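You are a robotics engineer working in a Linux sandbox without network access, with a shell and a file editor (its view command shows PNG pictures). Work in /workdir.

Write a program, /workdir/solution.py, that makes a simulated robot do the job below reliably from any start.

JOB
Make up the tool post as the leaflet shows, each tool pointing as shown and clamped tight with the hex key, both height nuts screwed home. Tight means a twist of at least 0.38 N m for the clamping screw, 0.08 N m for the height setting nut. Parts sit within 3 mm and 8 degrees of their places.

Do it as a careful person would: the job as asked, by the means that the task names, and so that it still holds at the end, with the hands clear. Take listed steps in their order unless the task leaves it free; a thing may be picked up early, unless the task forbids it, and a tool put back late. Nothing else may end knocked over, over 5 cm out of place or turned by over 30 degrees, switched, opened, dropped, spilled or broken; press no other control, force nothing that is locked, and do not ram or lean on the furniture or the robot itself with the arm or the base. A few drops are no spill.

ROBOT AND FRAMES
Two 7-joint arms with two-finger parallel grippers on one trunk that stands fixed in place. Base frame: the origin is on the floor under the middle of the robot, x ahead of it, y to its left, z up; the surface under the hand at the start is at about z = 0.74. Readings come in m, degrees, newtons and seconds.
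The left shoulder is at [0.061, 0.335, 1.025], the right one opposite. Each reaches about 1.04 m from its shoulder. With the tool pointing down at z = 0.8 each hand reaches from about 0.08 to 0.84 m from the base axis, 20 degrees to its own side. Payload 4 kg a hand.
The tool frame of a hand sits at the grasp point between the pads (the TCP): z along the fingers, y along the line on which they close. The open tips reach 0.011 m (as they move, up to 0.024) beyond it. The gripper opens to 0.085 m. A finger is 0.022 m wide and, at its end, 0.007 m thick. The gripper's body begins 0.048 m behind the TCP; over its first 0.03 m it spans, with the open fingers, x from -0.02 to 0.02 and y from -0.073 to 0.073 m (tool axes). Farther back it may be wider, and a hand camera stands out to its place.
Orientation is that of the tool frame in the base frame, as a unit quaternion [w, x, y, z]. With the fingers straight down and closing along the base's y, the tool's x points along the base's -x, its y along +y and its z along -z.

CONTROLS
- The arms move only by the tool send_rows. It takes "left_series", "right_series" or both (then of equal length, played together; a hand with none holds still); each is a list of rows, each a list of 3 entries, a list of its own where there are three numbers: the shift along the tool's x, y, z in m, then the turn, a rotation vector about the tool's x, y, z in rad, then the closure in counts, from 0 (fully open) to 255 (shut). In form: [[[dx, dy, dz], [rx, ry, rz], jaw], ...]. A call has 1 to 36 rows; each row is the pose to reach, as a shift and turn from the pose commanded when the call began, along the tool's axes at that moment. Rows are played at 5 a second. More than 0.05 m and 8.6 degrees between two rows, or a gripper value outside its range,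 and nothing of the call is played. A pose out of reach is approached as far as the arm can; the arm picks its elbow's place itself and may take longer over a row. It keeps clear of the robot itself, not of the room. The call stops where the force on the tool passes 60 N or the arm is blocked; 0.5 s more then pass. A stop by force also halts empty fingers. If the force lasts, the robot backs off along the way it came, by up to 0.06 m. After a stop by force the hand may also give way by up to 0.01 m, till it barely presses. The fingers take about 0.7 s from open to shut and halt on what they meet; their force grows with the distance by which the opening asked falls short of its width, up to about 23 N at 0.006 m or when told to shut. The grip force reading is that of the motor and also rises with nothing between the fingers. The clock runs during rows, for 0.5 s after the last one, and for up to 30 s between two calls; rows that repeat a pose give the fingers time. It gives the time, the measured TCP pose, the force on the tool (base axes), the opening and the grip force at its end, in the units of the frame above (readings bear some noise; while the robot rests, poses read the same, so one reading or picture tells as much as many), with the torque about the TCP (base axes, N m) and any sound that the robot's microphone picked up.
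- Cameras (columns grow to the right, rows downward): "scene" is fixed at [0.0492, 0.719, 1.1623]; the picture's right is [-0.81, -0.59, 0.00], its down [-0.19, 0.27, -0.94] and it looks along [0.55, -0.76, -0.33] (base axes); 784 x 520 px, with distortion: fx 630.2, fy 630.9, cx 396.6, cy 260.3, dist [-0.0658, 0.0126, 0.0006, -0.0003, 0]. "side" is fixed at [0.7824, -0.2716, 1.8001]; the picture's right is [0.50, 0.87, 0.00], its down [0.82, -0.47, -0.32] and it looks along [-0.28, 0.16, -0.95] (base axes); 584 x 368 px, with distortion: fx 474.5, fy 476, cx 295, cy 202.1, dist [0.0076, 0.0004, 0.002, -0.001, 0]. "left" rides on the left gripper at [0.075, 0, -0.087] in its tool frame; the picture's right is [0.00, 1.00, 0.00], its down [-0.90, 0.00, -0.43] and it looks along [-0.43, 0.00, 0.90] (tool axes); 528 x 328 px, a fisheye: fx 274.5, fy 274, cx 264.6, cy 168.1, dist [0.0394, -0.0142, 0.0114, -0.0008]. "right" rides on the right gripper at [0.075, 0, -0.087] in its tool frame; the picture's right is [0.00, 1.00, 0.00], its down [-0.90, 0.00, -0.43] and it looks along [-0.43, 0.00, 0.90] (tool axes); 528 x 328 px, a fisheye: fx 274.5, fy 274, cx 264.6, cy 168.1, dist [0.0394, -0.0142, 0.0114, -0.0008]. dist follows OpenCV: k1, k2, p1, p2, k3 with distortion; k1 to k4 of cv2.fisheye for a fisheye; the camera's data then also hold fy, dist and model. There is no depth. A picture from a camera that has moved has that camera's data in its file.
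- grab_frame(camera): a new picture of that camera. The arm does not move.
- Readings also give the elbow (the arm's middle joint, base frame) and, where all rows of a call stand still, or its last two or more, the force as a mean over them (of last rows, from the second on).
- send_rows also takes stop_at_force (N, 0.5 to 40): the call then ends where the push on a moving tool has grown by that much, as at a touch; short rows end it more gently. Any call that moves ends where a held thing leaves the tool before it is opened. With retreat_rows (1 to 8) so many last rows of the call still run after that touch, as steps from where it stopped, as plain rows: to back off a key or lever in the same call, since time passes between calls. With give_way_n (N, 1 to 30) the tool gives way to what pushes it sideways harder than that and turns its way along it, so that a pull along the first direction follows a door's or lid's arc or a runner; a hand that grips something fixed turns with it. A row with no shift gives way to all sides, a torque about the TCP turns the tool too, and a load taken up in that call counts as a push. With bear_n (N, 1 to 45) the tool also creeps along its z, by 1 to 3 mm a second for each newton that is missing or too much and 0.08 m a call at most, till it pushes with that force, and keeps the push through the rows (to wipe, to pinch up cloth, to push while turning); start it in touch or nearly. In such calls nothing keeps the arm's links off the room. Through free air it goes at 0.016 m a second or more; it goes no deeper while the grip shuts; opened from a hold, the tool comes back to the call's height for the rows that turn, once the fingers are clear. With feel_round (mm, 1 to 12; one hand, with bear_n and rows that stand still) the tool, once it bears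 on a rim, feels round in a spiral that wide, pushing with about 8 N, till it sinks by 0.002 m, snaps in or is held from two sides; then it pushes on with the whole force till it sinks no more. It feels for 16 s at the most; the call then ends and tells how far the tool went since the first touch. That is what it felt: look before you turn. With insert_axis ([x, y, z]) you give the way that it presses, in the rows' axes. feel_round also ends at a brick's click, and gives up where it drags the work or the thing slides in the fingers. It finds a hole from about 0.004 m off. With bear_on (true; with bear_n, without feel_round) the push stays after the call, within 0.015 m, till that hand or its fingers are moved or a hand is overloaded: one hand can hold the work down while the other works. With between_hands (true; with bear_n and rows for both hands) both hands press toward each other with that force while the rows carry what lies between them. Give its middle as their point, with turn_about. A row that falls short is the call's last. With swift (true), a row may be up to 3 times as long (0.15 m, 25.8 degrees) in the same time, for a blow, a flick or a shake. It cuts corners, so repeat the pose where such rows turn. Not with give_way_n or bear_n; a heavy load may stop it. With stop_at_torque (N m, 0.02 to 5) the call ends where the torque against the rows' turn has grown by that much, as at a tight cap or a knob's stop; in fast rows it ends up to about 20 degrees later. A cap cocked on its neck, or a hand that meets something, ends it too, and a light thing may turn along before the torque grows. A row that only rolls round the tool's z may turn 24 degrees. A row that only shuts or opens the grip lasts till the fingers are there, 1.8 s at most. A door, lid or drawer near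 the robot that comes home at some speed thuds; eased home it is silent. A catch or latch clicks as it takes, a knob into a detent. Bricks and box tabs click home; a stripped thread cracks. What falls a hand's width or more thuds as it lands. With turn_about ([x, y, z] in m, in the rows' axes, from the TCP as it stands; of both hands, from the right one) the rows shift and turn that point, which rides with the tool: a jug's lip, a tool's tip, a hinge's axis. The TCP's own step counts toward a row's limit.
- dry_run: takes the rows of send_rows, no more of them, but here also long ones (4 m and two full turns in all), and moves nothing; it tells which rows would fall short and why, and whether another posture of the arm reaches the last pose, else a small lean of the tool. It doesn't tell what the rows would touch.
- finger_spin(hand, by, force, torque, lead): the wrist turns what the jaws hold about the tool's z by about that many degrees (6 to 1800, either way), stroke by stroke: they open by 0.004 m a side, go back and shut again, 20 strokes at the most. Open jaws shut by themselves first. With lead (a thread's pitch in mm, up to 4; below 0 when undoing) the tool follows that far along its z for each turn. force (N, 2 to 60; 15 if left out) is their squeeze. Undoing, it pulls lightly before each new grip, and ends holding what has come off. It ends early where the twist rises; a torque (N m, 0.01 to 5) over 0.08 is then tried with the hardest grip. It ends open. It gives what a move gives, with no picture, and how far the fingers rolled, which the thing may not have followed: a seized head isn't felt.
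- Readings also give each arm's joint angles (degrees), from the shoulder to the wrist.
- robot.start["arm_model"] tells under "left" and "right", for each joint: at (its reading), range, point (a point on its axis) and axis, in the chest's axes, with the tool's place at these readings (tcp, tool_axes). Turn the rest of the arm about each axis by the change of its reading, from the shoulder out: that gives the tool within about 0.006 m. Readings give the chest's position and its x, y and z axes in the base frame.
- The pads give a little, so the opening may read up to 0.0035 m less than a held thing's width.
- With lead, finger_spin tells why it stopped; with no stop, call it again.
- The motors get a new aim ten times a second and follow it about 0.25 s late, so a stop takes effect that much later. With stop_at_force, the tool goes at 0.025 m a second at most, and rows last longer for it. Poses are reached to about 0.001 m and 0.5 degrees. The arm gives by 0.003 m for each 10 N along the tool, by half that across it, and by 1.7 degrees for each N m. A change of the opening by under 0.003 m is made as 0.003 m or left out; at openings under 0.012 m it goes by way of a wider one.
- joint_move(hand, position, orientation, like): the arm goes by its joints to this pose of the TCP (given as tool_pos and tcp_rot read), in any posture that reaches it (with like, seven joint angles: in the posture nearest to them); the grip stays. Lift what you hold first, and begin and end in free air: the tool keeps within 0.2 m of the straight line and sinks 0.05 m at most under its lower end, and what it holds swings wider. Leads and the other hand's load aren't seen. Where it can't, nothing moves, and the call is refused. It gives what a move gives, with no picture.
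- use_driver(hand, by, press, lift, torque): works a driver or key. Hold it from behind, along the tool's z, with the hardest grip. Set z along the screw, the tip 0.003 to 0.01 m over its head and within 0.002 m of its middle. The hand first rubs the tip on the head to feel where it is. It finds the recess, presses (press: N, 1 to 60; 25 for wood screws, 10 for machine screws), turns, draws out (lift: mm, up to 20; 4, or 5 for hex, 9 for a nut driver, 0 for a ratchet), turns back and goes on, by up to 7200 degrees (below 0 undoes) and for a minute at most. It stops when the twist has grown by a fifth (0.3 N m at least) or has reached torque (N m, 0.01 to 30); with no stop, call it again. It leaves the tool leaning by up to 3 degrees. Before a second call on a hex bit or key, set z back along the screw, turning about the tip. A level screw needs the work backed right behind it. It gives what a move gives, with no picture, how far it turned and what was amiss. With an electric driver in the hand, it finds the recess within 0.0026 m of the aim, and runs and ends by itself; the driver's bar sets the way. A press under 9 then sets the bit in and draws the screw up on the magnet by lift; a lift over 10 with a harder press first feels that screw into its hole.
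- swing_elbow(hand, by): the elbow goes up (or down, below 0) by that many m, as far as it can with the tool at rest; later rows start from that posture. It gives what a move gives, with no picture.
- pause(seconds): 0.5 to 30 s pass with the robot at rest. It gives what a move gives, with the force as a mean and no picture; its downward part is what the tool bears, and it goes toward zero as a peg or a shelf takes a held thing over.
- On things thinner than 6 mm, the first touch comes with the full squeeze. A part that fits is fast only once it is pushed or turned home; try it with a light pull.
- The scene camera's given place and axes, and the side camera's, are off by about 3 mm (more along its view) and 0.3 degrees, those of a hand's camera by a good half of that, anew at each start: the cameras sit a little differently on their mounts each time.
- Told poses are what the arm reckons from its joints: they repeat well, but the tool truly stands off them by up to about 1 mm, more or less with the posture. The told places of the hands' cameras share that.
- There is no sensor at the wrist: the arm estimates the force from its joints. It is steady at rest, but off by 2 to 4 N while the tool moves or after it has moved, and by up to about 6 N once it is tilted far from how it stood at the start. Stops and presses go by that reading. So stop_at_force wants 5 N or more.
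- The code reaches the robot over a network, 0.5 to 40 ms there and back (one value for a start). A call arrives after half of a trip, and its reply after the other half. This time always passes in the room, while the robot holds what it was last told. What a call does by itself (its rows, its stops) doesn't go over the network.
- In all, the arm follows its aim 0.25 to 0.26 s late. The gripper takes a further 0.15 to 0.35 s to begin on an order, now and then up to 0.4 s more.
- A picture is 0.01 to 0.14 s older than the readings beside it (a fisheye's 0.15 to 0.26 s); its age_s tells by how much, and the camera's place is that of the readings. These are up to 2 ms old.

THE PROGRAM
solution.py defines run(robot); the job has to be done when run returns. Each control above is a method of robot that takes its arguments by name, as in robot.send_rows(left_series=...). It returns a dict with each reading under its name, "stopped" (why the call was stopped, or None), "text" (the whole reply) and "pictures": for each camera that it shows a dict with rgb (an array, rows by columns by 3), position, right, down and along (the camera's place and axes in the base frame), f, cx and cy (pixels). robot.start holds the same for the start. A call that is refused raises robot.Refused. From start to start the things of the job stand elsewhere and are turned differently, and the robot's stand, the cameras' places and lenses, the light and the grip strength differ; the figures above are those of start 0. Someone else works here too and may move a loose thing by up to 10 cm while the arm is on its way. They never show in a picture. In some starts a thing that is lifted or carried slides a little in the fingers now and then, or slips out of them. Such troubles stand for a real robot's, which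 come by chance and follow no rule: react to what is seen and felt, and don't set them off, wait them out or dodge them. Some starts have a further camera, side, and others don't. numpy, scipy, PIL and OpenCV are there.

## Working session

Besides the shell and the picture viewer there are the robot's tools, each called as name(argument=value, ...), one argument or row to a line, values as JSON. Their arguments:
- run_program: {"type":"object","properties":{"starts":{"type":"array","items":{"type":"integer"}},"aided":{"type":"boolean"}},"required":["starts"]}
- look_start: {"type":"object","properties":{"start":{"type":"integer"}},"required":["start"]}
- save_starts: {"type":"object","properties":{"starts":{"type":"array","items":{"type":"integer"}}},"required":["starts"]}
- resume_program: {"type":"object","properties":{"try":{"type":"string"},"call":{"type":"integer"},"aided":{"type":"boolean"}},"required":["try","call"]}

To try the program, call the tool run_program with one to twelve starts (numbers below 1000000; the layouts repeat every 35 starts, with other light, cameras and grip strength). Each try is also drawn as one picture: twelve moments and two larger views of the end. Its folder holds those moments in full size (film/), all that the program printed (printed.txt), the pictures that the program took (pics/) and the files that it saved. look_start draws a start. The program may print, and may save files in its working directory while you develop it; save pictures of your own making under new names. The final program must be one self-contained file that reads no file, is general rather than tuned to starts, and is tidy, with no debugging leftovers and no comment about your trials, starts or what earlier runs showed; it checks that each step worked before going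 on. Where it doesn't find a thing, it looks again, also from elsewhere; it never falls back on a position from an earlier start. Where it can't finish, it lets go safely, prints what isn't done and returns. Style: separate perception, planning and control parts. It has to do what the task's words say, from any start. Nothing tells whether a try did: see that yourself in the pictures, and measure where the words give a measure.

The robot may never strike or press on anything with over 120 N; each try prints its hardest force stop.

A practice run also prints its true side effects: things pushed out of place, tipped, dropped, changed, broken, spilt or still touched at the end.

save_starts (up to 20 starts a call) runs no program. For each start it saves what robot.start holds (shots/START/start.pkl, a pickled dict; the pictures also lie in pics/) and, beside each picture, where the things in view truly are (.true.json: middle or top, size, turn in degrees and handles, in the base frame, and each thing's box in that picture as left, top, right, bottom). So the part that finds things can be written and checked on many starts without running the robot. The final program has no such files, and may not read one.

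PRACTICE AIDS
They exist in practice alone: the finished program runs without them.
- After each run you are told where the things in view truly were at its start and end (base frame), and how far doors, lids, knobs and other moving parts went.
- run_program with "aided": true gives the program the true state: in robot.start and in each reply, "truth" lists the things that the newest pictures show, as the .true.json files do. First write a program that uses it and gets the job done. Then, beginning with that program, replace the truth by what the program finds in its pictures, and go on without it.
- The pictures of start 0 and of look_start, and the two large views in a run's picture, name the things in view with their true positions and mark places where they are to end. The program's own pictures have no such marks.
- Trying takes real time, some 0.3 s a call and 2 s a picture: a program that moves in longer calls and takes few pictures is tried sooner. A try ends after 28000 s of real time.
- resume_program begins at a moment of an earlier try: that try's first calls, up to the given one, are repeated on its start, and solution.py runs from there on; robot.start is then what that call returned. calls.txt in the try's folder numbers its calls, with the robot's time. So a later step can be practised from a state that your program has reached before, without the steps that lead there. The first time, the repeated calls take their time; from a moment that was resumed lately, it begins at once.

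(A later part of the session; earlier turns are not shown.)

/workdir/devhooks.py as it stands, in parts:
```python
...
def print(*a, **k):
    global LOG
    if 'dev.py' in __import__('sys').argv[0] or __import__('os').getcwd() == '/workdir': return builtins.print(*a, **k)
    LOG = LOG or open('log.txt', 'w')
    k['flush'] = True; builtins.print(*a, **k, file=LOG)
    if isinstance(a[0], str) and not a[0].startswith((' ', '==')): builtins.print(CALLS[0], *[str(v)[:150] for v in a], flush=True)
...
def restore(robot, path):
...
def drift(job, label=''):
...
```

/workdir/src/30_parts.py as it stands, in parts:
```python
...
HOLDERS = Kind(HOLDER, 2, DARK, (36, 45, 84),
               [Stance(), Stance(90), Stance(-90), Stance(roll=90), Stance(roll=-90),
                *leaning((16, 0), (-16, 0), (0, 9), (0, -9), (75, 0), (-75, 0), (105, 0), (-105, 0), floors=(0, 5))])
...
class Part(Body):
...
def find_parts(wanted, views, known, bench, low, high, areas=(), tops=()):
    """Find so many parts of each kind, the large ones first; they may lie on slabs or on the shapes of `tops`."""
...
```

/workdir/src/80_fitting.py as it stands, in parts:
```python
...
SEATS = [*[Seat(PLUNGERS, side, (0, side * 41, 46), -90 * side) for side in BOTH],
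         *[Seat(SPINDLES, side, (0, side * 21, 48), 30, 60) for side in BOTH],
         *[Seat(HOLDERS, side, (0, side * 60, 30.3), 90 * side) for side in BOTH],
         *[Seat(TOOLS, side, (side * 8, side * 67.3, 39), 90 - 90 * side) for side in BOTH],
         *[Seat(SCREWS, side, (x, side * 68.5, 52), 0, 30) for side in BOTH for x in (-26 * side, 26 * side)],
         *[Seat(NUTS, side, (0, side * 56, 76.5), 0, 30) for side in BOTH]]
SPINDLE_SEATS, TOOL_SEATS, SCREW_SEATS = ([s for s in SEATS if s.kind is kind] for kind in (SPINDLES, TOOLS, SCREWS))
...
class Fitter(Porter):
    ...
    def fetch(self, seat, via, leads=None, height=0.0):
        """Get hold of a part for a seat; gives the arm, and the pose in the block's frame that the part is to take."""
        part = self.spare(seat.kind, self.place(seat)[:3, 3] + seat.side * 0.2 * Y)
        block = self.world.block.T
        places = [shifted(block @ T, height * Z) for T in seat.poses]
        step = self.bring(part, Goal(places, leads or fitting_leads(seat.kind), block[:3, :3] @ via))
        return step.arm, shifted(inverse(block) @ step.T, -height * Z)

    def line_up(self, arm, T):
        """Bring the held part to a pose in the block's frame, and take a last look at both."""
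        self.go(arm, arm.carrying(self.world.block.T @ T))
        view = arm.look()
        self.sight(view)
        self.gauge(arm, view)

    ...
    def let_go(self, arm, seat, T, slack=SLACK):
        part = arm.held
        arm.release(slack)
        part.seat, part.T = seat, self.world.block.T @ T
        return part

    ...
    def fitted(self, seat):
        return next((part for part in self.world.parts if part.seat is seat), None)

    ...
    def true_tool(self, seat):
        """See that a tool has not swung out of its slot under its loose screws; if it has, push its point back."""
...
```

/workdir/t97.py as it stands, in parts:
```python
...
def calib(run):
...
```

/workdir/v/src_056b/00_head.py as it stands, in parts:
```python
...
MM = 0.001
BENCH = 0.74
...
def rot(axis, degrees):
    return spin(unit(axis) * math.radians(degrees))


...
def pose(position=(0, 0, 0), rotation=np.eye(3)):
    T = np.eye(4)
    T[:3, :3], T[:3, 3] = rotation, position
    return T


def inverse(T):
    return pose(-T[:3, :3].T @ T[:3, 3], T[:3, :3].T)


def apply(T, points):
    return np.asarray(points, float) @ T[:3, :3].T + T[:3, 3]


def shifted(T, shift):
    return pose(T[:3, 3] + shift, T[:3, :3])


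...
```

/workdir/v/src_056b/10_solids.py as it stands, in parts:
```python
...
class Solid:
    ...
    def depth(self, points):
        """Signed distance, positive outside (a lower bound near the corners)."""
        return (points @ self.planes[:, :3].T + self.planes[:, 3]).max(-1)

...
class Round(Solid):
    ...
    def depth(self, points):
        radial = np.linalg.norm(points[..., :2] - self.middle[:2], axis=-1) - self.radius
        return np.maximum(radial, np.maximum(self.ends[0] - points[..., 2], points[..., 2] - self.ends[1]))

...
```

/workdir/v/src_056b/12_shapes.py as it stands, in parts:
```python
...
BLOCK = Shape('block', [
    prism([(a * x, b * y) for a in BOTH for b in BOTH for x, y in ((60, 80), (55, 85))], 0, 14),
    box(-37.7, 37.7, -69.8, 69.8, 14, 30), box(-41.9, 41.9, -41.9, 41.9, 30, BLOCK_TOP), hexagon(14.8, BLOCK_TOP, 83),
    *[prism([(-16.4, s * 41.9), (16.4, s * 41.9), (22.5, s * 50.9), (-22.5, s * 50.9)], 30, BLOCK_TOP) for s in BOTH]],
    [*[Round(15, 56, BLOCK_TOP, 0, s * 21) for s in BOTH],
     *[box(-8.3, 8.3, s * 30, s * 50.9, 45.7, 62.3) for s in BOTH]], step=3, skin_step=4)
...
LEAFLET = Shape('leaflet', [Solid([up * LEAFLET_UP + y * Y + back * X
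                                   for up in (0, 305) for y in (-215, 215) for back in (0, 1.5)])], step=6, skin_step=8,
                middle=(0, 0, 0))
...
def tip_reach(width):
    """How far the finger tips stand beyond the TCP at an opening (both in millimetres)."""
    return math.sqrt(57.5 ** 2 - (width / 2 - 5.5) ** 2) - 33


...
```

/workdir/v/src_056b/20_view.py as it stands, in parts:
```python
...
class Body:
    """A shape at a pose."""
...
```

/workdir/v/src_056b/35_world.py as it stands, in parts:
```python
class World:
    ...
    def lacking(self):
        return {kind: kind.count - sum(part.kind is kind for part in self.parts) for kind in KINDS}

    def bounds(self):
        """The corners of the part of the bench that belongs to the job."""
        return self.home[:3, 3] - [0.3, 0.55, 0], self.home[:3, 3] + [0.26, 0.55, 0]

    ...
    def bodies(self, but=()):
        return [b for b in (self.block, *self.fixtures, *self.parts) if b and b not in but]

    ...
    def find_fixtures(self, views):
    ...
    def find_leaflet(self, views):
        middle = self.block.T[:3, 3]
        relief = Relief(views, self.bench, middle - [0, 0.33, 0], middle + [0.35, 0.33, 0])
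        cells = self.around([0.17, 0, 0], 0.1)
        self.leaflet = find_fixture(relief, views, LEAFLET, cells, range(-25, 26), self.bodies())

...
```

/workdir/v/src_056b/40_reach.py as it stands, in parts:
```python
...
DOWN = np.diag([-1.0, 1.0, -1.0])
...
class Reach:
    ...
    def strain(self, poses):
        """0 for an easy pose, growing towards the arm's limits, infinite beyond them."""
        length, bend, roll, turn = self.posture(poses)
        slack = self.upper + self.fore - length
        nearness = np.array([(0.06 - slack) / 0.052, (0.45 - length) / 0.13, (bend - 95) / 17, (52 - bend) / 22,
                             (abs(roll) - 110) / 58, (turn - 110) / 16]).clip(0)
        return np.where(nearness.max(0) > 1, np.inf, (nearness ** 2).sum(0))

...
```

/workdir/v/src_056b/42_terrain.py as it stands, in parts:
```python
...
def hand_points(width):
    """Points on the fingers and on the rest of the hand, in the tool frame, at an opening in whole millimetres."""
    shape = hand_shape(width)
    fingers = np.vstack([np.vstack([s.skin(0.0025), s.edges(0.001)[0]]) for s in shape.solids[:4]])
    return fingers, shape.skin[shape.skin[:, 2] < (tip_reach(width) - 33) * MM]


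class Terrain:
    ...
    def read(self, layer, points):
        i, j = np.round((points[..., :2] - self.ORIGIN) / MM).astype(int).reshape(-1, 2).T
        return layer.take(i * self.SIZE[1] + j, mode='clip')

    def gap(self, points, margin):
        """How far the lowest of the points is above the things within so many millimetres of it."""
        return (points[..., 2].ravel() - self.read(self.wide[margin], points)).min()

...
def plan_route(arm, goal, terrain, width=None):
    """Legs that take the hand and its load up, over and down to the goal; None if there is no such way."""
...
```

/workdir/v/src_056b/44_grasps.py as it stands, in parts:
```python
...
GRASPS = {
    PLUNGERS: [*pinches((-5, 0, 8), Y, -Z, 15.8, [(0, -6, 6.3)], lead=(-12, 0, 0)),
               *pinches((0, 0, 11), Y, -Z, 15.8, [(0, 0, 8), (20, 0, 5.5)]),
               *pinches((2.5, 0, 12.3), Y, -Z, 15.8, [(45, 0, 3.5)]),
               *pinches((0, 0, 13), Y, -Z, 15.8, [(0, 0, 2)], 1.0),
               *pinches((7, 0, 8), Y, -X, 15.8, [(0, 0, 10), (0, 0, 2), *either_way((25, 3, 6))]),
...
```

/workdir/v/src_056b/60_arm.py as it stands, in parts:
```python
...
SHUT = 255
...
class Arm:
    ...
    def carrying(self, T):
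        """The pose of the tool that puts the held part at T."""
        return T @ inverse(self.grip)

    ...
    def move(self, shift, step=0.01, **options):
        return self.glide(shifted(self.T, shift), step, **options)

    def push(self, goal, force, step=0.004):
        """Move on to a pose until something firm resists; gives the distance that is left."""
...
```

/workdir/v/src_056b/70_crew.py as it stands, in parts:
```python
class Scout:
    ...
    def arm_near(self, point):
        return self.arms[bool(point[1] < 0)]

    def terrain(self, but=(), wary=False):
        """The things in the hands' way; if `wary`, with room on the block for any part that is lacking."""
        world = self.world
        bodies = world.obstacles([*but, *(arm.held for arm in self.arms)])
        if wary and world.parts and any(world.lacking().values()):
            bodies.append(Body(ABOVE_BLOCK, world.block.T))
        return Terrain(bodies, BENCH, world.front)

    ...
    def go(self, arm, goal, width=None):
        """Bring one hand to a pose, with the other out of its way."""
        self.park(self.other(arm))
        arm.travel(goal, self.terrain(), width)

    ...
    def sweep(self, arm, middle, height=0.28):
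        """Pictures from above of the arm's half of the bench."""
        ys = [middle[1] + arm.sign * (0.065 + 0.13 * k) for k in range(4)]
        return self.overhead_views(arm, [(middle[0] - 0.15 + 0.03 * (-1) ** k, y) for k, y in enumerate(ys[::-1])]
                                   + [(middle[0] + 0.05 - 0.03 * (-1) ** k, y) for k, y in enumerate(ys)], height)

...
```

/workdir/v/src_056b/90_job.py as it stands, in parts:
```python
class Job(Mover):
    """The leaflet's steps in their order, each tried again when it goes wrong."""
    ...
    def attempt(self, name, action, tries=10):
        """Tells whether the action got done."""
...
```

```bash
cd /workdir; cat devhooks.py; cat v/keyexp.py; cat build.sh; cat inject.py
```

```text
import pickle, time, os, re
np.set_printoptions(precision=2, suppress=True, linewidth=200)
_call = Arm.call
import builtins
LOG = None
def print(*a, **k):
    global LOG
    if 'dev.py' in __import__('sys').argv[0] or __import__('os').getcwd() == '/workdir': return builtins.print(*a, **k)
    LOG = LOG or open('log.txt', 'w')
    k['flush'] = True; builtins.print(*a, **k, file=LOG)
    if isinstance(a[0], str) and not a[0].startswith((' ', '==')): builtins.print(CALLS[0], *[str(v)[:150] for v in a], flush=True)
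def verdict(job):
    if job.world.home is None or 'truth' not in job.robot.start: return
    seen = {}
    for arm in job.arms:
        try: views = job.close_views(arm, job.world.block.middle, 1, 0.26)
        except Trouble: continue
        for v in views:
            for t in v.truth or []: seen[t['name'], tuple(np.round(t['centre'], 2))] = t
    job.let_be()
    block = [t for t in seen.values() if 'block' in t['name']]
    spindles = [t for t in seen.values() if 'spindle' in t['name'] and abs(t['centre'][2] - 0.81) < 0.01]
    B = job.world.block.T
    if block: B = pose([*block[0]['centre'][:2], BENCH], B[:3, :3])
    elif len(spindles) == 2: B = pose([*np.mean([t['centre'][:2] for t in spindles], 0), BENCH], B[:3, :3])
    out = []
    for seat in SEATS[2:]:
        c = apply(B @ seat.T, seat.kind.shape.corners); c = (c.min(0) + c.max(0)) / 2
        ts = [t for t in seen.values() if seat.kind.name in t['name'] and ('holder' in t['name']) == (seat.kind is HOLDERS) and 'board' not in t['name']]
        t = min(ts, key=lambda t: np.linalg.norm(t['centre'] - c), default=None)
        if t is None: out.append(seat.name[4:] + ' unseen'); continue
        d = (t['centre'] - c) @ B[:3, :3] / MM
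        turn = 0 if seat.kind.round else min(abs(wrap(t['yaw'] - heading((B @ T)[:3, 0]) - {TOOLS: 90}.get(seat.kind, 0))) for T in seat.poses) if seat.kind is not SPINDLES else abs((t['yaw'] - heading(B[:3, 0])) % 60 - 30)
        if np.linalg.norm(d) > 2.2 or turn > 5 or t['tilt'] > 3: out.append('%s %s turn %d tilt %d' % (seat.name[4:], np.round(d, 1), turn, t['tilt']))
    print('VERDICT', 'fine' if not out else out, 'wall', round(time.time() - T0))
SHOTS = []
CALLS = [0]
T0 = time.time()
def look(self, name=''):
    r = self.robot.grab_frame(camera=self.side); pic = r['pictures'][self.side]
    CALLS[0] += 1
    pickle.dump({'pic': pic, 'side': self.side, 'T': self.T, 'width': self.width, 'name': name, 'mount': self.mount}, open('s%04d.pkl' % CALLS[0], 'wb'))
    v = self.view(pic); v.number = CALLS[0]; v.truth = r.get('truth')
    return v
def call(self, control, **a):
    CALLS[0] += 1
    try:
        return _call(self, control, **a)
    except Trouble as e:
        if 'refused' in str(e): CALLS[0] -= 1
        raise
    finally:
        r = self.readings
        ex = [l for l in r['text'].split('\n') if l and not l.startswith(('left_', 'right_', 'chest', 't:')) and 'joints allow' not in l]
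        ex = [l.split('; the commanded')[0].replace('the force on the tool changed by as much as was asked', 'force') for l in ex]
        if ex: print('  #', CALLS[0], r.get('t'), control, ex, self.force)
Arm.look, Arm.call = look, call
GLOBALS = {'block': BLOCK, 'rest': REST, 'leaflet': LEAFLET, 'L': BOARDS[1], 'R': BOARDS[-1], **{'shape ' + k.name: k.shape for k in KINDS}, **{'kind ' + k.name: k for k in KINDS},
           **{s.name: s for s in SEATS}, **{f'grasp {k.name} {i}': g for k in KINDS for i, g in enumerate(GRASPS[k])}}
CLASSES = {c.__name__: c for c in (Job, Arm, World, Body, Part, Reach, Grasp)}
def save(job, name, step=None):
    ids = {id(v): k for k, v in GLOBALS.items()}; ids[id(job.robot)] = 'robot'; ids.update({id(c): 'class ' + n for n, c in CLASSES.items()}); ids[id(job.arms[0].readings)] = 'readings'
    class P(pickle.Pickler):
        def persistent_id(self, o): return 'view' if isinstance(o, View) else ids.get(id(o))
    with open(name + '.state', 'wb') as f: P(f).dump((job, CALLS[0], step, {k: v for k, v in job.arms[0].readings.items() if k not in ('pictures', 'truth')}))
def restore(robot, path):
    readings = {}
    class U(pickle.Unpickler):
        def persistent_load(self, k): return {'robot': robot, 'view': None, 'readings': readings}[k] if k in ('robot', 'view', 'readings') else CLASSES[k[6:]] if k.startswith('class ') else GLOBALS[k]
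    job, CALLS[0], step, old = U(open('/workdir/runs/' + path + '.state', 'rb')).load()
    readings.update(old)
    if robot: readings.update(robot.start)
    for p in job.world.parts: p.views = []
    job.step = step; job.misses = getattr(job, 'misses', collections.Counter())
    for a in job.arms: a.idle = getattr(a, 'idle', np.zeros(3))
    for a in job.arms: a.stand = pose([0.42, a.sign * 0.52, 1.05], rot(Z, a.sign * 130) @ DOWN)
    if not hasattr(job.world, 'key_home'): job.world.key_home = getattr(job, 'key_home', None); job.key_used = job.world.key_home is not None
    return job
def resume(robot, path, last=None):
    job = restore(robot, path)
    names = [n for n, _ in job.steps()]
    if last:
        steps = job.steps()[:names.index(last) + 1]; job.steps = lambda: steps
    job.first = names.index(job.step); job.carry_out()
    if not last: verdict(job)
def show(view, bodies, name, half=None, size=400):
    uv = view.project(apply(bodies[0].T, bodies[0].shape.corners)); c = (uv.min(0) + uv.max(0)) / 2; h = half or max((uv.max(0) - uv.min(0)).max() / 2 * 1.5, 30)
    s = size / 2 / h; M = np.array([[s, 0, size / 2 - s * c[0]], [0, s, size / 2 - s * c[1]]])
    im = cv2.warpAffine(view.rgb[:, :, ::-1].copy(), M, (size, size), flags=cv2.INTER_CUBIC); im = (255 * (im / 255.) ** 0.7).astype(np.uint8)
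    for b in bodies[:1] + [b for b in bodies[1:] if np.linalg.norm(b.middle - bodies[0].middle) < 0.12]:
        t = Trace(b, view, 2, [o for o in bodies if o is not b])
        for p, k in zip(t.pixels, t.match()): cv2.circle(im, tuple(np.round((s * (p - c) + size / 2) * 16).astype(int).tolist()), 14, (0, int(255 * k), int(255 * (1 - k))), -1, cv2.LINE_AA, 4)
    cv2.putText(im, '%d %s' % (CALLS[0], name), (3, 14), 0, 0.5, (0, 255, 255), 1)
    cv2.imwrite('o%04d_%s.jpg' % (CALLS[0], name.replace(' ', '_')), im)
def desc(steps): return ' | '.join('%s %s g%d tilt%d'%(s.action,s.arm.side[0],[k for k in GRASPS.values() if s.grasp in k][0].index(s.grasp),angle((s.T@s.grasp.T)[:3,2],-Z))+(' @%s'%np.round(s.T[:3,3],2) if s.action in('put','pass') else '') for s in steps)
def note(name, *values, view=None, bodies=(), steps=None, job=None):
    if job:
        drift(job)
        print('==', CALLS[0], *values, 't', job.arms[0].readings['t'], 'wall', round(time.time() - T0), 'cpu', round(time.process_time()), flush=True)
        steps = vars(job).pop('steps', None)
        if values[0] in dict(job.steps()): save(job, 'c%04d' % CALLS[0], values[0])
        if steps: job.steps = steps
        return
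    if view is not None and getattr(view, 'truth', None) and name != 'block':
        b = bodies[0]; c = apply(b.T, b.shape.corners); c = (c.min(0) + c.max(0)) / 2
        ts = [t for t in view.truth if {'ends': 'tool'}.get(b.shape.name, b.shape.name) in t['name'] and ('holder' in t['name']) == (b.shape.name == 'holder') and 'board' not in t['name']]
        if ts:
            t = min(ts, key=lambda t: np.linalg.norm(t['centre'] - c))
            values = (*values, 'TRUE', (t['centre'] - c) / MM, 'yaw', t['yaw'], round(heading(b.T[:3, 0])), 'tilt', t['tilt'], round(angle(b.T[:3, 2], Z), 1))
    print('  ', CALLS[0], name, *[round(float(v), 2) if isinstance(v, (float, np.floating)) else v for v in values], desc(steps) if steps else '', flush=True)
    if view is not None: show(view, bodies, name)
def truth(arm, name, radius=0.12):
    r = arm.robot.grab_frame(camera=arm.side); CALLS[0] += 1
    for t in r.get('truth') or []:
        if name in t['name'] and np.linalg.norm(np.array(t['centre'][:2]) - arm.T[:2, 3]) < radius: print('   truth', t['name'], t['centre'], t['yaw'], t['tilt'])
def nearest(w, kind, xy):
    return min((p for p in w.parts if p.kind is kind), key=lambda p: np.linalg.norm(p.middle[:2] - xy))
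def rel(crew, T): return (inverse(crew.world.block.T) @ T)[:3, 3] / MM
def at(crew, x, y, z, yaw=0): return crew.world.block.T @ pose(np.array([x, y, z]) * MM, rot(Z, yaw))
DRIFT = {}
def drift(job, label=''):
    if job.world.home is None or 'truth' not in job.robot.start: return
    seen = job.robot.grab_frame(camera='scene').get('truth') or []; CALLS[0] += 1
    block = [t for t in seen if 'block' in t['name']]
    if not block: return
    B = pose([*block[0]['centre'][:2], BENCH], job.world.block.T[:3, :3]); out = []
    now = {'block': np.r_[(B - job.world.home)[:3, 3] / MM, block[0]['yaw']]}
    for part in job.world.parts:
        seat = part.seat
        if not seat: continue
        c = apply(B @ seat.T, seat.kind.shape.corners); c = (c.min(0) + c.max(0)) / 2
        ts = [t for t in seen if seat.kind.name in t['name'] and ('holder' in t['name']) == (seat.kind is HOLDERS) and 'board' not in t['name']]
        t = min(ts, key=lambda t: np.linalg.norm(t['centre'] - c), default=None)
        if t is None or np.linalg.norm(t['centre'] - c) > 0.03: continue
        turn = 0 if seat.kind.round else (t['yaw'] - block[0]['yaw'] + 30) % 60 - 30 if seat.kind is SPINDLES else (t['yaw'] - block[0]['yaw'] + 45) % 90 - 45
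        now[seat.name[4:]] = np.r_[(t['centre'] - c) @ B[:3, :3] / MM, turn]
        if k not in DRIFT or abs(v - DRIFT[k])[:3].max() > 0.7 or abs(v - DRIFT[k])[3] > 1.5:
            DRIFT[k] = v; out.append('%s %s' % (k, np.round(v, 1)))
    if out: print('  ', CALLS[0], 'DRIFT', label, '; '.join(out))
FORCE = False
Job.attempt.__defaults__ = (4,)
def run(robot):
    job = Job(robot)
    steps = dict(job.steps())
    for name in ('find the things', 'draw the block within reach', 'fit the right holder', 'fit the right tool', 'fit the far right screw'):
        if not job.attempt(name, steps[name]): return
    seat = SCREW_SEATS[2]
    arm = job.arm_near(job.world.home[:3, 3])
    if not job.attempt('take key', lambda: job.take_key(arm, seat)): return
    note('STEP', 'tighten the far right screw', 0, job=job)
    new = Arm.bear
    def old(self, poses, force, way=-Z, **o): self.play(poses, bear_n=5, **o)
    for trial in range(8):
        Arm.bear = new if trial % 2 else old
        print('trial %d %s' % (trial, 'new' if trial % 2 else 'old'))
        n = CALLS[0]
        try:
            job.take_key(arm, seat)
            axis = job.engage(arm, seat)
            print('engaged after %d calls, idle %s' % (CALLS[0] - n, arm.idle))
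            arm.glide(turned(arm.T, rot(Z, -25), axis), turn=3) if 0 else None
            for turn in (2, 3, -6, 3):
                arm.glide(turned(arm.T, rot(Z, turn), axis), turn=2)
                if not arm.move(0.012 * Z, step=0.002, stop_at_force=9): break
            arm.move(0.012 * Z)
        except Trouble as e:
            print('failed: %s, idle %s' % (e, arm.idle))
            if isinstance(e, Missing): job.attempt('again', lambda: job.recover(e, 1))
#!/bin/bash
# usage: build.sh dev [exp files]  -> development solution.py ; build.sh -> final
cd /workdir
if [ -n "$1" ]; then shift; cat src/[0-9]*.py devhooks.py "$@" > solution.py
else cat src/[0-9]*.py | grep -v -E '^\s*note\(|# dev$' > solution.py; fi
python3 -m py_compile solution.py && wc -l solution.py

# Practice only: let go of a part on purpose now and then, to exercise the recovery.
_rng = np.random.default_rng()
DROP = {'t': None, 'key': int(_rng.choice(5, p=[0.12, 0.22, 0.22, 0.22, 0.22])), 'pick': int(_rng.integers(1, 17)), 'keys': 0, 'picks': 0}
_pick, _withdraw, _call2 = Job.pick, Job.withdraw_key, Arm.call
def _arm_drop(job, lo, hi): DROP['t'] = job.arms[0].readings['t'] + _rng.uniform(lo, hi)
def pick(self, arm, part, grasp):
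    _pick(self, arm, part, grasp)
    if part.kind is KEYS:
        if DROP['key'] == 0: DROP['key'] = -1; _arm_drop(self, 0, 6)
    else:
        DROP['picks'] += 1
        if DROP['picks'] == DROP['pick']: _arm_drop(self, 0, 6)
def withdraw_key(self, arm, key, axis):
    _withdraw(self, arm, key, axis); DROP['keys'] += 1
    if DROP['keys'] == DROP['key']: _arm_drop(self, 0, 5)
def call2(self, control, **a):
    name = self.side + '_series'
    if DROP['t'] is not None and self.held and list(a) == [name] and len(a[name]) > 1 and a[name][0][2] == SHUT:
        k = max(0, int((DROP['t'] - self.readings['t']) / 0.2))
        if k < len(a[name]):
            DROP['t'] = None; part, self.held = self.held, None
            rows = a[name][:k] + [[r[0], r[1], jaw_for(self.width + 0.01)] for r in (a[name][k:] + a[name][-1:] * 3)[:3]]
            _call2(self, control, **{name: rows[-36:] if len(rows) <= 36 else rows[:36]})
            self.set_jaw(jaw_for(self.width + 0.01)); self.set_jaw(SHUT)
            if self.width > 0.002: self.set_jaw(jaw_for(0.06)); self.move(0.03 * Z); self.set_jaw(SHUT)
            part.T = self.T @ self.grip
            print('INJECTED drop of', part.kind.name, np.round(part.middle, 3).tolist())
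            raise Missing(part)
    return _call2(self, control, **a)
Job.pick, Job.withdraw_key, Arm.call = pick, withdraw_key, call2
```

```bash
cd /workdir; python3 - <<'E'
import sys; sys.argv=['x']
exec(open('/workdir/t97.py').read())
W,M=calib('056_start105')
open('v/holdexp.py','w').write(f'''
Job.attempt.__defaults__ = (5,)
def run(robot):
    job = Job(robot); w = job.world; arm = job.arms[0]
    w.block = Body(BLOCK, np.array({W.block.T.tolist()})); w.home = w.block.T; w.front = 0.45
    arm.mount = np.array({M['left'].tolist()}); job.arms[1].mount = np.array({M['right'].tolist()})
    def seated(seats):
        for s in seats:
            p = Part(s.kind, job.place(s)); p.seat = s; w.parts.append(p)
    seated(SEATS[:4])
    g = GRASPS[HOLDERS][1]; part = Part(HOLDERS, arm.T @ inverse(g.T)); w.parts.append(part)
    arm.held, arm.grasp, arm.jaw = part, g, SHUT; arm.grip = arm.first_grip = inverse(g.T); arm.idle = np.zeros(3)
    job.free_spots = lambda *a, **k: [np.array([0.52, 0.35, BENCH])]
    steps = dict(job.steps())
    job.attempt('fit the left holder', steps['fit the left holder'])
    del job.free_spots
    mid = w.block.T[:3, 3]
    views = [v for a in job.arms for v in job.sweep(a, mid)]
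    w.leaflet = Body(LEAFLET, pose(mid + 0.1 * X)); w.find_fixtures(views); w.find_leaflet(views)
    w.parts += w.find_parts(w.lacking(), views, *w.bounds())
    seat = SEATS[5]
    a, T = job.fetch(seat, 0.047 * Z)
    stray = T @ pose(np.array([10.5, 3, 0]) * MM, rot(Z, 2))
    job.line_up(a, shifted(stray, 0.055 * Z)); a.push(a.carrying(shifted(w.block.T @ stray, 0.001 * Z)), 6)
    job.let_go(a, seat, T, 0.01); a.move(0.03 * Z)
    print('placed astray')
    for name in ('fit the right holder', 'fit the left tool', 'fit the right tool'):
        if not job.attempt(name, steps[name]): return
    for s in TOOL_SEATS:
        place = job.place(s); a = job.arm_near(place[:3, 3])
        side = place @ pose(np.array([50, -13, 3]) * MM, rot(Y, 6) @ DOWN) @ pose(-tip_reach(0) * MM * Z)
        goal = min([side, side @ pose(rotation=rot(Z, 180))], key=a.reach.strain)
        job.attempt('true', lambda: job.true_tool(s))
        job.go(a, shifted(goal, 0.035 * Z - 0.004 * place[:3, 1]), 0.0); a.push(shifted(goal, -0.004 * place[:3, 1]), 8); a.push(shifted(goal, 0.007 * place[:3, 1]), 8)
        a.move(-0.004 * place[:3, 1]); a.move(0.04 * Z)
        print('swung out')
        job.attempt('true', lambda: job.true_tool(s))
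        drift(job)
''')
E
./build.sh dev v/holdexp.py
```

```text
3628 solution.py
```

resume_program(
  try="056_start105",
  call=232,
  aided=true,
)

```text
start 105: the program crashed; ended at 399 s after 1 calls; force stops 0; side effects: post holder is still touched; picture: runs/057_start105/film.png
truly, at the start (base frame, m): locking plunger middle [0.632, -0.467, 0.748], turned -72.0 degrees; cam spindle middle [0.452, -0.312, 0.762], turned 132.0 degrees; spare tool holder middle [0.464, -0.202, 0.773], turned 150.0 degrees; spare turning tool middle [0.689, -0.305, 0.755], turned 101.0 degrees; locking plunger middle [0.728, 0.095, 0.748], turned -130.0 degrees; cam spindle middle [0.58, 0.175, 0.773], turned -90.0 degrees; spare tool holder middle [0.521, 0.354, 0.768], turned 85.0 degrees; spare turning tool middle [0.676, 0.309, 0.755], turned 155.0 degrees; clamping screw middle [0.582, -0.258, 0.765], turned -89.0 degrees; clamping screw middle [0.595, -0.309, 0.754], turned 133.0 degrees; height setting nut middle [0.485, -0.386, 0.755], turned 1.0 degrees; clamping screw middle [0.58, 0.23, 0.765], turned -90.0 degrees; clamping screw middle [0.612, 0.281, 0.754], turned -158.0 degrees; height setting nut middle [0.645, 0.1, 0.755], turned 53.0 degrees; second holder board middle [0.605, 0.225, 0.759], turned -90.0 degrees; first holder board middle [0.607, -0.253, 0.759], turned -89.0 degrees
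truly, at the end (base frame, m): locking plunger middle [0.655, -0.061, 0.793], turned 90.0 degrees; cam spindle middle [0.655, -0.041, 0.81], turned 30.0 degrees; spare tool holder middle [0.464, -0.202, 0.773], turned 150.0 degrees; spare turning tool middle [0.689, -0.305, 0.755], turned 101.0 degrees; locking plunger middle [0.655, 0.021, 0.793], turned 90.0 degrees; cam spindle middle [0.655, 0.001, 0.81], turned 151.0 degrees; spare tool holder middle [0.653, 0.039, 0.847], turned 105.0 degrees; spare turning tool middle [0.676, 0.309, 0.755], turned 155.0 degrees; clamping screw middle [0.582, -0.258, 0.765], turned -89.0 degrees; clamping screw middle [0.595, -0.309, 0.754], turned 133.0 degrees; height setting nut middle [0.485, -0.386, 0.755], turned 1.0 degrees; clamping screw middle [0.58, 0.23, 0.765], turned -90.0 degrees; clamping screw middle [0.612, 0.281, 0.754], turned -158.0 degrees; height setting nut middle [0.645, 0.1, 0.755], turned 53.0 degrees; tool post block middle [0.655, -0.02, 0.781], turned -90.0 degrees; tool post leaflet middle [0.862, 0.017, 0.873], turned -89.0 degrees
Traceback (most recent call last):
  File "solution.py", line 3605, in run
    job.attempt('fit the left holder', steps['fit the left holder'])
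    ~~~~~~~~~~~^^^^^^^^^^^^^^^^^^^^^^^^^^^^^^^^^^^^^^^^^^^^^^^^^^^^^
  File "solution.py", line 3394, in attempt
    note('STEP', name, failures, job=self)
    ~~~~^^^^^^^^^^^^^^^^^^^^^^^^^^^^^^^^^^
  File "solution.py", line 3550, in note
    if values[0] in dict(job.steps()): save(job, 'c%04d' % CALLS[0], values[0])
                                       ~~~~^^^^^^^^^^^^^^^^^^^^^^^^^^^^^^^^^^^^
  File "solution.py", line 3514, in save
    with open(name + '.state', 'wb') as f: P(f).dump((job, CALLS[0], step, {k: v for k, v in job.arms[0].readings.items() if k not in ('pictures', 'truth')}))
                                           ~~~~~~~~~^^^^^^^^^^^^^^^^^^^^^^^^^^^^^^^^^^^^^^^^^^^^^^^^^^^^^^^^^^^^^^^^^^^^^^^^^^^^^^^^^^^^^^^^^^^^^^^^^^^^^^^^^^
AttributeError: Can't get local object 'run.<locals>.<lambda>'
```

```bash
cd /workdir; sed -i 's/    job.free_spots = lambda/    Job.free_spots = lambda/; s/    del job.free_spots/    del Job.free_spots/' v/holdexp.py; ./build.sh dev v/holdexp.py
```

```text
3628 solution.py
```

resume_program(
  try="056_start105",
  call=232,
  aided=true,
)

```text
start 105: the program crashed; ended at 747 s after 224 calls; force stops 0; side effects: none; picture: runs/058_start105/film.png
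truly, at the start (base frame, m): locking plunger middle [0.632, -0.467, 0.748], turned -72.0 degrees; cam spindle middle [0.452, -0.312, 0.762], turned 132.0 degrees; spare tool holder middle [0.464, -0.202, 0.773], turned 150.0 degrees; spare turning tool middle [0.689, -0.305, 0.755], turned 101.0 degrees; locking plunger middle [0.728, 0.095, 0.748], turned -130.0 degrees; cam spindle middle [0.58, 0.175, 0.773], turned -90.0 degrees; spare tool holder middle [0.521, 0.354, 0.768], turned 85.0 degrees; spare turning tool middle [0.676, 0.309, 0.755], turned 155.0 degrees; clamping screw middle [0.582, -0.258, 0.765], turned -89.0 degrees; clamping screw middle [0.595, -0.309, 0.754], turned 133.0 degrees; height setting nut middle [0.485, -0.386, 0.755], turned 1.0 degrees; clamping screw middle [0.58, 0.23, 0.765], turned -90.0 degrees; clamping screw middle [0.612, 0.281, 0.754], turned -158.0 degrees; height setting nut middle [0.645, 0.1, 0.755], turned 53.0 degrees; second holder board middle [0.605, 0.225, 0.759], turned -90.0 degrees; first holder board middle [0.607, -0.253, 0.759], turned -89.0 degrees
truly, at the end (base frame, m): cam spindle middle [0.655, -0.041, 0.81], turned 30.0 degrees; spare tool holder middle [0.655, -0.079, 0.798], turned -90.0 degrees; spare turning tool middle [0.648, -0.087, 0.786], turned -90.0 degrees; cam spindle middle [0.655, 0.001, 0.81], turned 151.0 degrees; spare tool holder middle [0.655, 0.04, 0.798], turned 90.0 degrees; spare turning tool middle [0.664, 0.047, 0.786], turned 89.0 degrees; clamping screw middle [0.582, -0.258, 0.765], turned -89.0 degrees; clamping screw middle [0.595, -0.309, 0.754], turned 133.0 degrees; height setting nut middle [0.485, -0.386, 0.755], turned 1.0 degrees; clamping screw middle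 [0.58, 0.23, 0.765], turned -90.0 degrees; clamping screw middle [0.612, 0.281, 0.754], turned -158.0 degrees; height setting nut middle [0.645, 0.1, 0.755], turned 53.0 degrees; tool post block middle [0.655, -0.02, 0.781], turned -90.0 degrees; tool post leaflet middle [0.862, 0.017, 0.873], turned -89.0 degrees; second holder board middle [0.605, 0.225, 0.759], turned -90.0 degrees; hex key rest middle [0.482, -0.057, 0.748], turned -95.0 degrees
93 placed astray
99 fit the right holder: the holder has missed its dovetail
Traceback (most recent call last):
  File "solution.py", line 3624, in run
    job.go(a, shifted(goal, 0.035 * Z - 0.004 * place[:3, 1]), 0.0); a.push(shifted(goal, -0.004 * place[:3, 1]), 8); a.push(shifted(goal, 0.007 * place[:3, 1]), 8)
    ~~~~~~^^^^^^^^^^^^^^^^^^^^^^^^^^^^^^^^^^^^^^^^^^^^^^^^^^^^^^^^^
  File "solution.py", line 2285, in go
    arm.travel(goal, self.terrain(), width)
    ~~~~~~~~~~^^^^^^^^^^^^^^^^^^^^^^^^^^^^^
  File "solution.py", line 2197, in travel
    raise Trouble('there is no free way for the hand')
<run_path>.Trouble: there is no free way for the hand
```

```bash
cd /workdir; cut -c1-200 runs/058_start105/log.txt | grep -v '^  #' | head -120; grep -n "def plan_route" -A42 src/46_plan.py
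```

```text
   1 DRIFT  block [ -0.7  -0.6   1.3 -90. ]; left plunger [ 0.2 -0.1 -0.9  0. ]; left spindle [ 0.2 -0.1 -0.   1. ]; right spindle [ 0.2 -0.1 -0.1  0. ]
== 1 fit the left holder 0 t 398.5 wall 1 cpu 1
   1 plan holder place l g1 tilt0
   5 block [-0.68 -1.8   0.  ] 0.71 
   5 slid? 0.23 0.55 
   5 gauge [-0.58 -0.4   4.17] [ -1.04   0.36 -15.2 ] 0.55 TRUE [0.67 0.25 0.5 ] yaw 105.0 105 tilt 0 1.2 
   7 insert [ 0.33 60.6  36.01] -0.29 
   13 block [-0.39  0.1  -0.  ] 0.78 
   13 stray? 0.63 0.63 [-0.21 -0.67  0.8 ] TRUE [-0.11  1.23  1.09] yaw 90.0 90 tilt 0 0.9 
   17 height 0.72 [-2.9  1.5 14.6] 
   69 plan holder pick l g2 tilt15 | place l g2 tilt18
   77 inspect holder [-0.92  0.25 -0.3 ] 0.66 TRUE [-0.83  0.33  2.54] yaw 150.0 150 tilt 9 9.3 
   77 plan holder pick l g2 tilt16 | place l g2 tilt18
   81 hover [ 0.11 -0.5  -0.02] 0.51 TRUE [-1.03  0.76  2.6 ] yaw 150.0 150 tilt 9 9.4 
   83 took 7.6 7.3 32.5 0.59 
   85 gauge [-0.7   0.64 -0.29] [-0.75 -0.51  0.62] 0.65 TRUE [-0.91 -0.91  3.45] yaw 150.0 150 tilt 10 9.2 
   85 plan holder place l g2 tilt18
   89 block [ 0.52  0.78 -0.  ] 0.73 
   89 gauge [ 2.43 -0.6   1.12] [0.25 0.43 0.21] 0.66 TRUE [ 0.17  0.61 -1.68] yaw -88.0 -88 tilt 2 0.9 
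placed astray
   94 DRIFT  right plunger [ 0.4 -0.1 -1.   0. ]; left holder [-0.2 -0.1  0.4  0. ]; right holder [ 2.6 -9.1  0.2  1. ]
== 94 fit the right holder 0 t 544.9 wall 147 cpu 57
   99 block [ 0.85  0.14 -0.  ] 0.67 
   99 stray? 0.28 0.68 [8.54 1.37 0.69] TRUE [-0.33  0.2   0.84] yaw -89.0 -89 tilt 0 1.7 
fit the right holder: the holder has missed its dovetail
== 100 fit the right holder 1 t 555.0 wall 157 cpu 60
   100 plan holder pick r g15 tilt19 | place r g15 tilt17
   106 inspect holder [-0.73  0.31 -1.05] 0.58 TRUE [0.39 0.13 1.77] yaw -89.0 -89 tilt 0 0.1 
   106 plan holder pick r g12 tilt0 | place r g12 tilt0
   109 hover [ 0.65 -0.55  0.83] 0.63 TRUE [-0.28  0.48  0.99] yaw -89.0 -89 tilt 0 0.4 
   111 took 7.6 7.3 32.6 0.6 
   113 gauge [-0.19  0.79 -0.05] [-0.12 -0.02  0.24] 0.67 TRUE [-0.86  0.58  0.72] yaw -89.0 -89 tilt 0 0.5 
   113 plan holder place r g12 tilt0
   117 block [-0.02  0.39  0.  ] 0.66 
   117 gauge [0.1  0.17 0.01] [ 0.21  0.59 -0.12] 0.69 TRUE [-0.89  0.55  0.9 ] yaw -90.0 -90 tilt 0 0.4 
   119 insert [ -0.32 -60.1   36.48] 0.18 
   124 block [-1.1  -0.85  0.  ] 0.65 
   124 stray? 0.61 0.61 [-0.58 -0.55  0.18] TRUE [0.47 0.87 1.3 ] yaw -90.0 -90 tilt 0 0.4 
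   128 height 1.36 [-4.4 -4.2 18.3] 
   134 height 0.69 [-4.7 -1.2 16.9] 
   136 DRIFT  right holder [-0.1  0.9  0.2  0. ]
== 136 fit the left tool 0 t 611.0 wall 201 cpu 67
   136 plan tool pick l g6 tilt1 | place l g6 tilt0
   146 inspect tool [-0.71  0.4   0.07] 0.74 TRUE [ 1.78  2.05 -0.43] yaw 155.0 64 tilt 0 0.1 
   146 plan tool pick l g6 tilt0 | place l g6 tilt0
   150 hover [ 0.64 -0.27  0.04] 0.86 TRUE [ 1.31  2.3  -0.22] yaw 155.0 65 tilt 0 0.2 
   152 took 12.0 11.8 32.9 1.39 
   154 gauge [-0.32 -1.43 -0.18] [ 0.11 -0.14  0.18] 0.76 TRUE [2.27 2.05 0.54] yaw 155.0 64 tilt 0 0.4 
   154 plan tool place l g6 tilt0
   158 block [-0.26 -0.06  0.  ] 0.73 
   158 gauge [ 0.33  0.68 -0.07] [-0.04 -0.33 -0.04] 0.68 TRUE [ 0.51  0.31 -0.36] yaw 90.0 0 tilt 1 1.1 
   161 bed 2.05 -0.83 [0.9 0.5 1.8] 
   166 slot 0 0.51 [-28.65  67.12  39.96] 12.0 [ 1.1  1.2 -0.9] 
   172 nudged [ 0.3  -0.64  0.2 ] [0.1 0.4 0.8] 0.0 
   177 block [0.14 0.55 0.  ] 0.7 
   177 examine [-0.64  0.    0.02] 0.51 TRUE [ 1.8  -0.34  1.83] yaw 89.0 -2 tilt 0 0.4 
   177 insert shows 1.0 
   178 DRIFT  left tool [ 0.8 -0.3  0.6 -1. ]
== 178 fit the right tool 0 t 675.4 wall 252 cpu 72
   178 plan tool pick r g1 tilt1 | place r g1 tilt0
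   187 inspect tool [-0.23  0.46  0.65] 0.69 TRUE [-0.21  0.46 -0.39] yaw 101.0 11 tilt 0 0.2 
   187 plan tool pick r g1 tilt0 | place r g1 tilt0
   191 hover [ 0.11 -0.47  0.07] 0.7 TRUE [-0.35  0.88 -0.39] yaw 101.0 11 tilt 0 0.3 
   193 took 12.0 11.8 32.5 0.82 
   195 gauge [ 0.06 -0.33  0.09] [0.01 0.12 0.18] 0.59 TRUE [-0.04  1.13  0.  ] yaw 101.0 11 tilt 0 0.4 
   195 plan tool place r g1 tilt0
   199 block [0.93 0.83 0.  ] 0.74 
   199 gauge [-0.33  0.41  0.07] [0.28 0.36 0.4 ] 0.44 TRUE [ 0.58  0.08 -1.76] yaw -90.0 179 tilt 2 0.4 
   202 bed 1.37 -0.67 [-1.  -0.5  2.7] 
   207 slot 0 0.58 [-32.86 -66.97  40.51] 12.0 [ 0.  -1.2  2.2] 
   214 nudged [ 0.09  0.17 -0.28] [-1.1 -0.7  3.9] 4.4 
   218 block [-0.18 -0.28  0.  ] 0.56 
   218 examine [ 0.18 -0.88 -0.02] 0.7 TRUE [0.51 0.73 1.87] yaw -90.0 179 tilt 0 0.6 
   218 insert shows 1.0 
   219 DRIFT  right tool [1.2 0.2 0.6 0. ]
== 219 true 0 t 738.3 wall 300 cpu 76
   224 block [-0.85 -0.61  0.  ] 0.72 
   224 swing -1.24 0.72 0.72 TRUE [0.68 0.26 1.86] yaw 89.0 -1 tilt 0 0.2 
```

```bash
cd /workdir; grep -n "def plan_route" -A40 src/4*.py | cut -d- -f3- ; cat src/42_terrain.py | sed -n 1,80p; cat > t99.py <<'E'
exec(open('/workdir/t34.py').read())
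job=restore(None,'058_start105/c0178'); w=job.world
for s in [TOOL_SEATS[1],*SCREW_SEATS]:
    p=Part(s.kind,job.place(s)); p.seat=s; w.parts.append(p)
t=job.terrain()
for dx in (0,0.012,-0.05):
 for s in TOOL_SEATS:
  for x,lean in ((50,6),(51,10)):
    place=job.place(s); a=job.arm_near(place[:3,3])
    side = place @ pose(np.array([x, 14, 3]) * MM, rot(Y, lean) @ DOWN) @ pose(-tip_reach(0) * MM * Z)
    c=[side, side @ pose(rotation=rot(Z, 180))]
    print(dx,s.name,x,lean,[a.reach.strain(shifted(T,dx*X)) for T in c],end=' ')
    f,h=hand_points(0)
    for sh in (0*Z,0.011*place[:3,1],0.011*place[:3,1]+0.035*Z):
        T=shifted(side,sh); tt=job.terrain([job.fitted(s)])
        true=min(b.depth(apply(T,np.vstack([f,h]))).min() for b in w.bodies([job.fitted(s)]))
        print('gap %.1f %.1f true %.1f'%(tt.gap(apply(T,f),1)*1e3,tt.gap(apply(T,h),3)*1e3,true*1e3),end='; ')
    print(plan_route(a,shifted(min(c,key=a.reach.strain),sh),t,0.0) is not None)
E
python3 t99.py
```

```text
src/42_terrain.py:89:def plan_route(arm, goal, terrain, width=None):
    """Legs that take the hand and its load up, over and down to the goal; None if there is no such way."""
    load = load_of(arm, width)
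    far = np.linalg.norm((goal - arm.T)[:2, 3]) > 0.06 or np.abs(goal - arm.T)[:3, :3].max() > 0.5
    home = pose([terrain.front + 0.05 if arm.held else 0.42, arm.sign * 0.24, 1.0], rot(Z, arm.sign * 150) @ DOWN)

    def above(T, lowest):
        T = shifted(T, max(0.0, lowest - apply(T, load)[:, 2].min()) * Z)
        for _ in range(8):
            if arm.reach.slack(T) < 0.009:
                T = shifted(T, 0.003 * unit((arm.reach.shoulder - T[:3, 3]) * [1, 1, 0]))
        return T

    heights = (0.08, 0.11, 0.14, 0.18) if far else (0, 0.04, 0.08, 0.11, 0.14)
    for detour, height in itertools.product((False, True), heights):
        stops = [above(arm.T, terrain.bench + height), *[home] * detour, above(goal, terrain.bench + height)]
        roll, clear = arm.roll, True
        for a, b in zip(stops, stops[1:]):
            poses, rolls = arm.reach.line(a, b, roll, 0.015, 8)
            roll = rolls[-1]
            bends = arm.reach.posture(poses)[1]
            clear = (clear and arm.reach.slack(poses).min() > 0.004
                     and bends.max() < 117 and bends.min() > min(24, bends[0] - 2)
                     and terrain.gap(np.array([apply(T, load) for T in [a, *poses]]), 12) > 0.012)
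        if clear:
            return [*stops, goal]
    return None


SLACK = 0.007    # by how much the fingers open beyond a part's width, at the least


@functools.cache
def hand_points(width):
    """Points on the fingers and on the rest of the hand, in the tool frame, at an opening in whole millimetres."""
    shape = hand_shape(width)
    fingers = np.vstack([np.vstack([s.skin(0.0025), s.edges(0.001)[0]]) for s in shape.solids[:4]])
    return fingers, shape.skin[shape.skin[:, 2] < (tip_reach(width) - 33) * MM]


class Terrain:
    """How high things stand over each spot of the bench, plain and widened by some margins."""

    ORIGIN, SIZE, MARGINS = np.array([0.15, -0.75]), (1000, 1500), (0, 1, 3, 6, 12)

    def __init__(self, bodies, bench, front):
        self.bench, self.front = bench, front
        self.top = np.full(self.SIZE, bench, np.float32)
        for body in bodies:
            for solid in body.shape.solids:
                self._raise(solid, body.T)
        self.wide = {m: cv2.dilate(self.top, cv2.getStructuringElement(cv2.MORPH_ELLIPSE, (2 * m + 1,) * 2))
                     for m in self.MARGINS}

    def _raise(self, solid, T):
        cells = (apply(T, solid.corners)[:, :2] - self.ORIGIN) / MM
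        (x0, y0), (x1, y1) = np.clip([cells.min(0), cells.max(0) + 2], 0, self.SIZE).astype(int)
        planes = solid.planes @ inverse(T)
        slope = np.where(abs(planes[:, 2]) < 1e-4, 1e-4, planes[:, 2])
        spots = np.stack(np.meshgrid(np.arange(x0, x1), np.arange(y0, y1), indexing='ij'), -1) * MM + self.ORIGIN
        heights = -(spots @ planes[:, :2].T + planes[:, 3]) / slope
        top, bottom = heights[..., slope > 0].min(-1), heights[..., slope < 0].max(-1)
        self.top[x0:x1, y0:y1] = np.maximum(self.top[x0:x1, y0:y1], np.where(top > bottom, top, 0))

    def read(self, layer, points):
        i, j = np.round((points[..., :2] - self.ORIGIN) / MM).astype(int).reshape(-1, 2).T
        return layer.take(i * self.SIZE[1] + j, mode='clip')

    def gap(self, points, margin):
        """How far the lowest of the points is above the things within so many millimetres of it."""
        return (points[..., 2].ravel() - self.read(self.wide[margin], points)).min()

    def crowding(self, T, *widths):
        """0 if the hand stands free at these openings, more as things come near, infinite if it would run into them."""
        fingers, hand = (apply(T, np.vstack(p)) for p in zip(*[hand_points(round(w / MM)) for w in widths]))
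        if self.gap(fingers, 1) < 0.0006 or self.gap(hand, 3) < 0.003:
            return np.inf
        return (2.0 * (self.gap(fingers, 3) < 0.0006) + 0.5 * (self.gap(fingers, 6) < 0.0006)
                + 2.0 * (self.gap(hand, 6) < 0.005) + 0.5 * (self.gap(hand, 12) < 0.01))

    def covered(self, points):
        """Which of the points lie well under something."""
        return points[:, 2] < self.read(self.top, points) - 0.015

    def screened(self, points, eyes):
        """For each eye, the share of the points that something hides from it."""
        rays = points[:, None] + unit(eyes[:, None] - points)[:, :, None] * np.arange(0.006, 0.13, 0.006)[:, None]
        return (rays[..., 2] < self.read(self.top, rays).reshape(rays.shape[:3])).any(2).mean(1)

    def way_out(self, points, towards):
        """The level shift towards a spot that draws the points out from under something; none if they lie open."""
        covered = self.covered(points)
        way = unit((towards - points[covered].mean(0)) * [1, 1, 0]) if covered.any() else 0 * X
        enough = (d for d in np.arange(0.005, 0.09, 0.005) if not self.covered(points + (d - 0.004) * way).any())
        return next(enough, 0.0) * way

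    def free_spots(self, low, high, radius, count):
        """Level spots well apart, on the bench or on a board, with at least so much room about them."""
        (x0, y0), (x1, y1) = np.clip((np.array([low[:2], high[:2]]) - self.ORIGIN) / MM, 0, self.SIZE).astype(int)
        top, spots = self.top[x0:x1, y0:y1], []
        room = np.max([cv2.distanceTransform(np.pad(abs(top - self.bench - floor * MM) < MM, 1).astype(np.uint8),
                                             cv2.DIST_L2, 5)[1:-1, 1:-1] for floor in (0, BOARD_TOP)], 0) * MM
        while len(spots) < count and room.max() > radius:
            i, j = np.unravel_index(room.argmax(), room.shape)
            spots.append(np.r_[self.ORIGIN + np.array([x0 + i, y0 + j]) * MM, top[i, j]])
            cv2.circle(room, (int(j), int(i)), 90, 0, -1)
        return spots
0 the left tool 50 6 [array(inf), array(inf)] gap 27.7 63.4 true 5.1; gap 28.4 63.4 true 7.8; gap 63.4 98.4 true 9.9; True
0 the left tool 51 10 [array(inf), array(inf)] gap 27.6 64.1 true 6.2; gap 28.8 64.1 true 7.8; gap 63.8 99.1 true 10.4; False
0 the right tool 50 6 [array(0.08), array(0.61)] gap 27.7 63.4 true 5.1; gap 28.3 63.4 true 7.8; gap 63.3 98.4 true 9.9; True
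0 the right tool 51 10 [array(0.35), array(0.78)] gap 27.7 64.1 true 6.2; gap 28.6 64.1 true 7.8; gap 63.6 99.1 true 10.4; True
0.012 the left tool 50 6 [array(inf), array(inf)] gap 27.7 63.4 true 5.1; gap 28.4 63.4 true 7.8; gap 63.4 98.4 true 9.9; True
0.012 the left tool 51 10 [array(inf), array(inf)] gap 27.6 64.1 true 6.2; gap 28.8 64.1 true 7.8; gap 63.8 99.1 true 10.4; False
0.012 the right tool 50 6 [array(0.05), array(0.59)] gap 27.7 63.4 true 5.1; gap 28.3 63.4 true 7.8; gap 63.3 98.4 true 9.9; True
0.012 the right tool 51 10 [array(0.28), array(0.74)] gap 27.7 64.1 true 6.2; gap 28.6 64.1 true 7.8; gap 63.6 99.1 true 10.4; True
-0.05 the left tool 50 6 [array(0.89), array(0.21)] gap 27.7 63.4 true 5.1; gap 28.4 63.4 true 7.8; gap 63.4 98.4 true 9.9; True
-0.05 the left tool 51 10 [array(1.46), array(0.77)] gap 27.6 64.1 true 6.2; gap 28.8 64.1 true 7.8; gap 63.8 99.1 true 10.4; False
-0.05 the right tool 50 6 [array(0.29), array(0.75)] gap 27.7 63.4 true 5.1; gap 28.3 63.4 true 7.8; gap 63.3 98.4 true 9.9; True
-0.05 the right tool 51 10 [array(0.68), array(1.03)] gap 27.7 64.1 true 6.2; gap 28.6 64.1 true 7.8; gap 63.6 99.1 true 10.4; True
```

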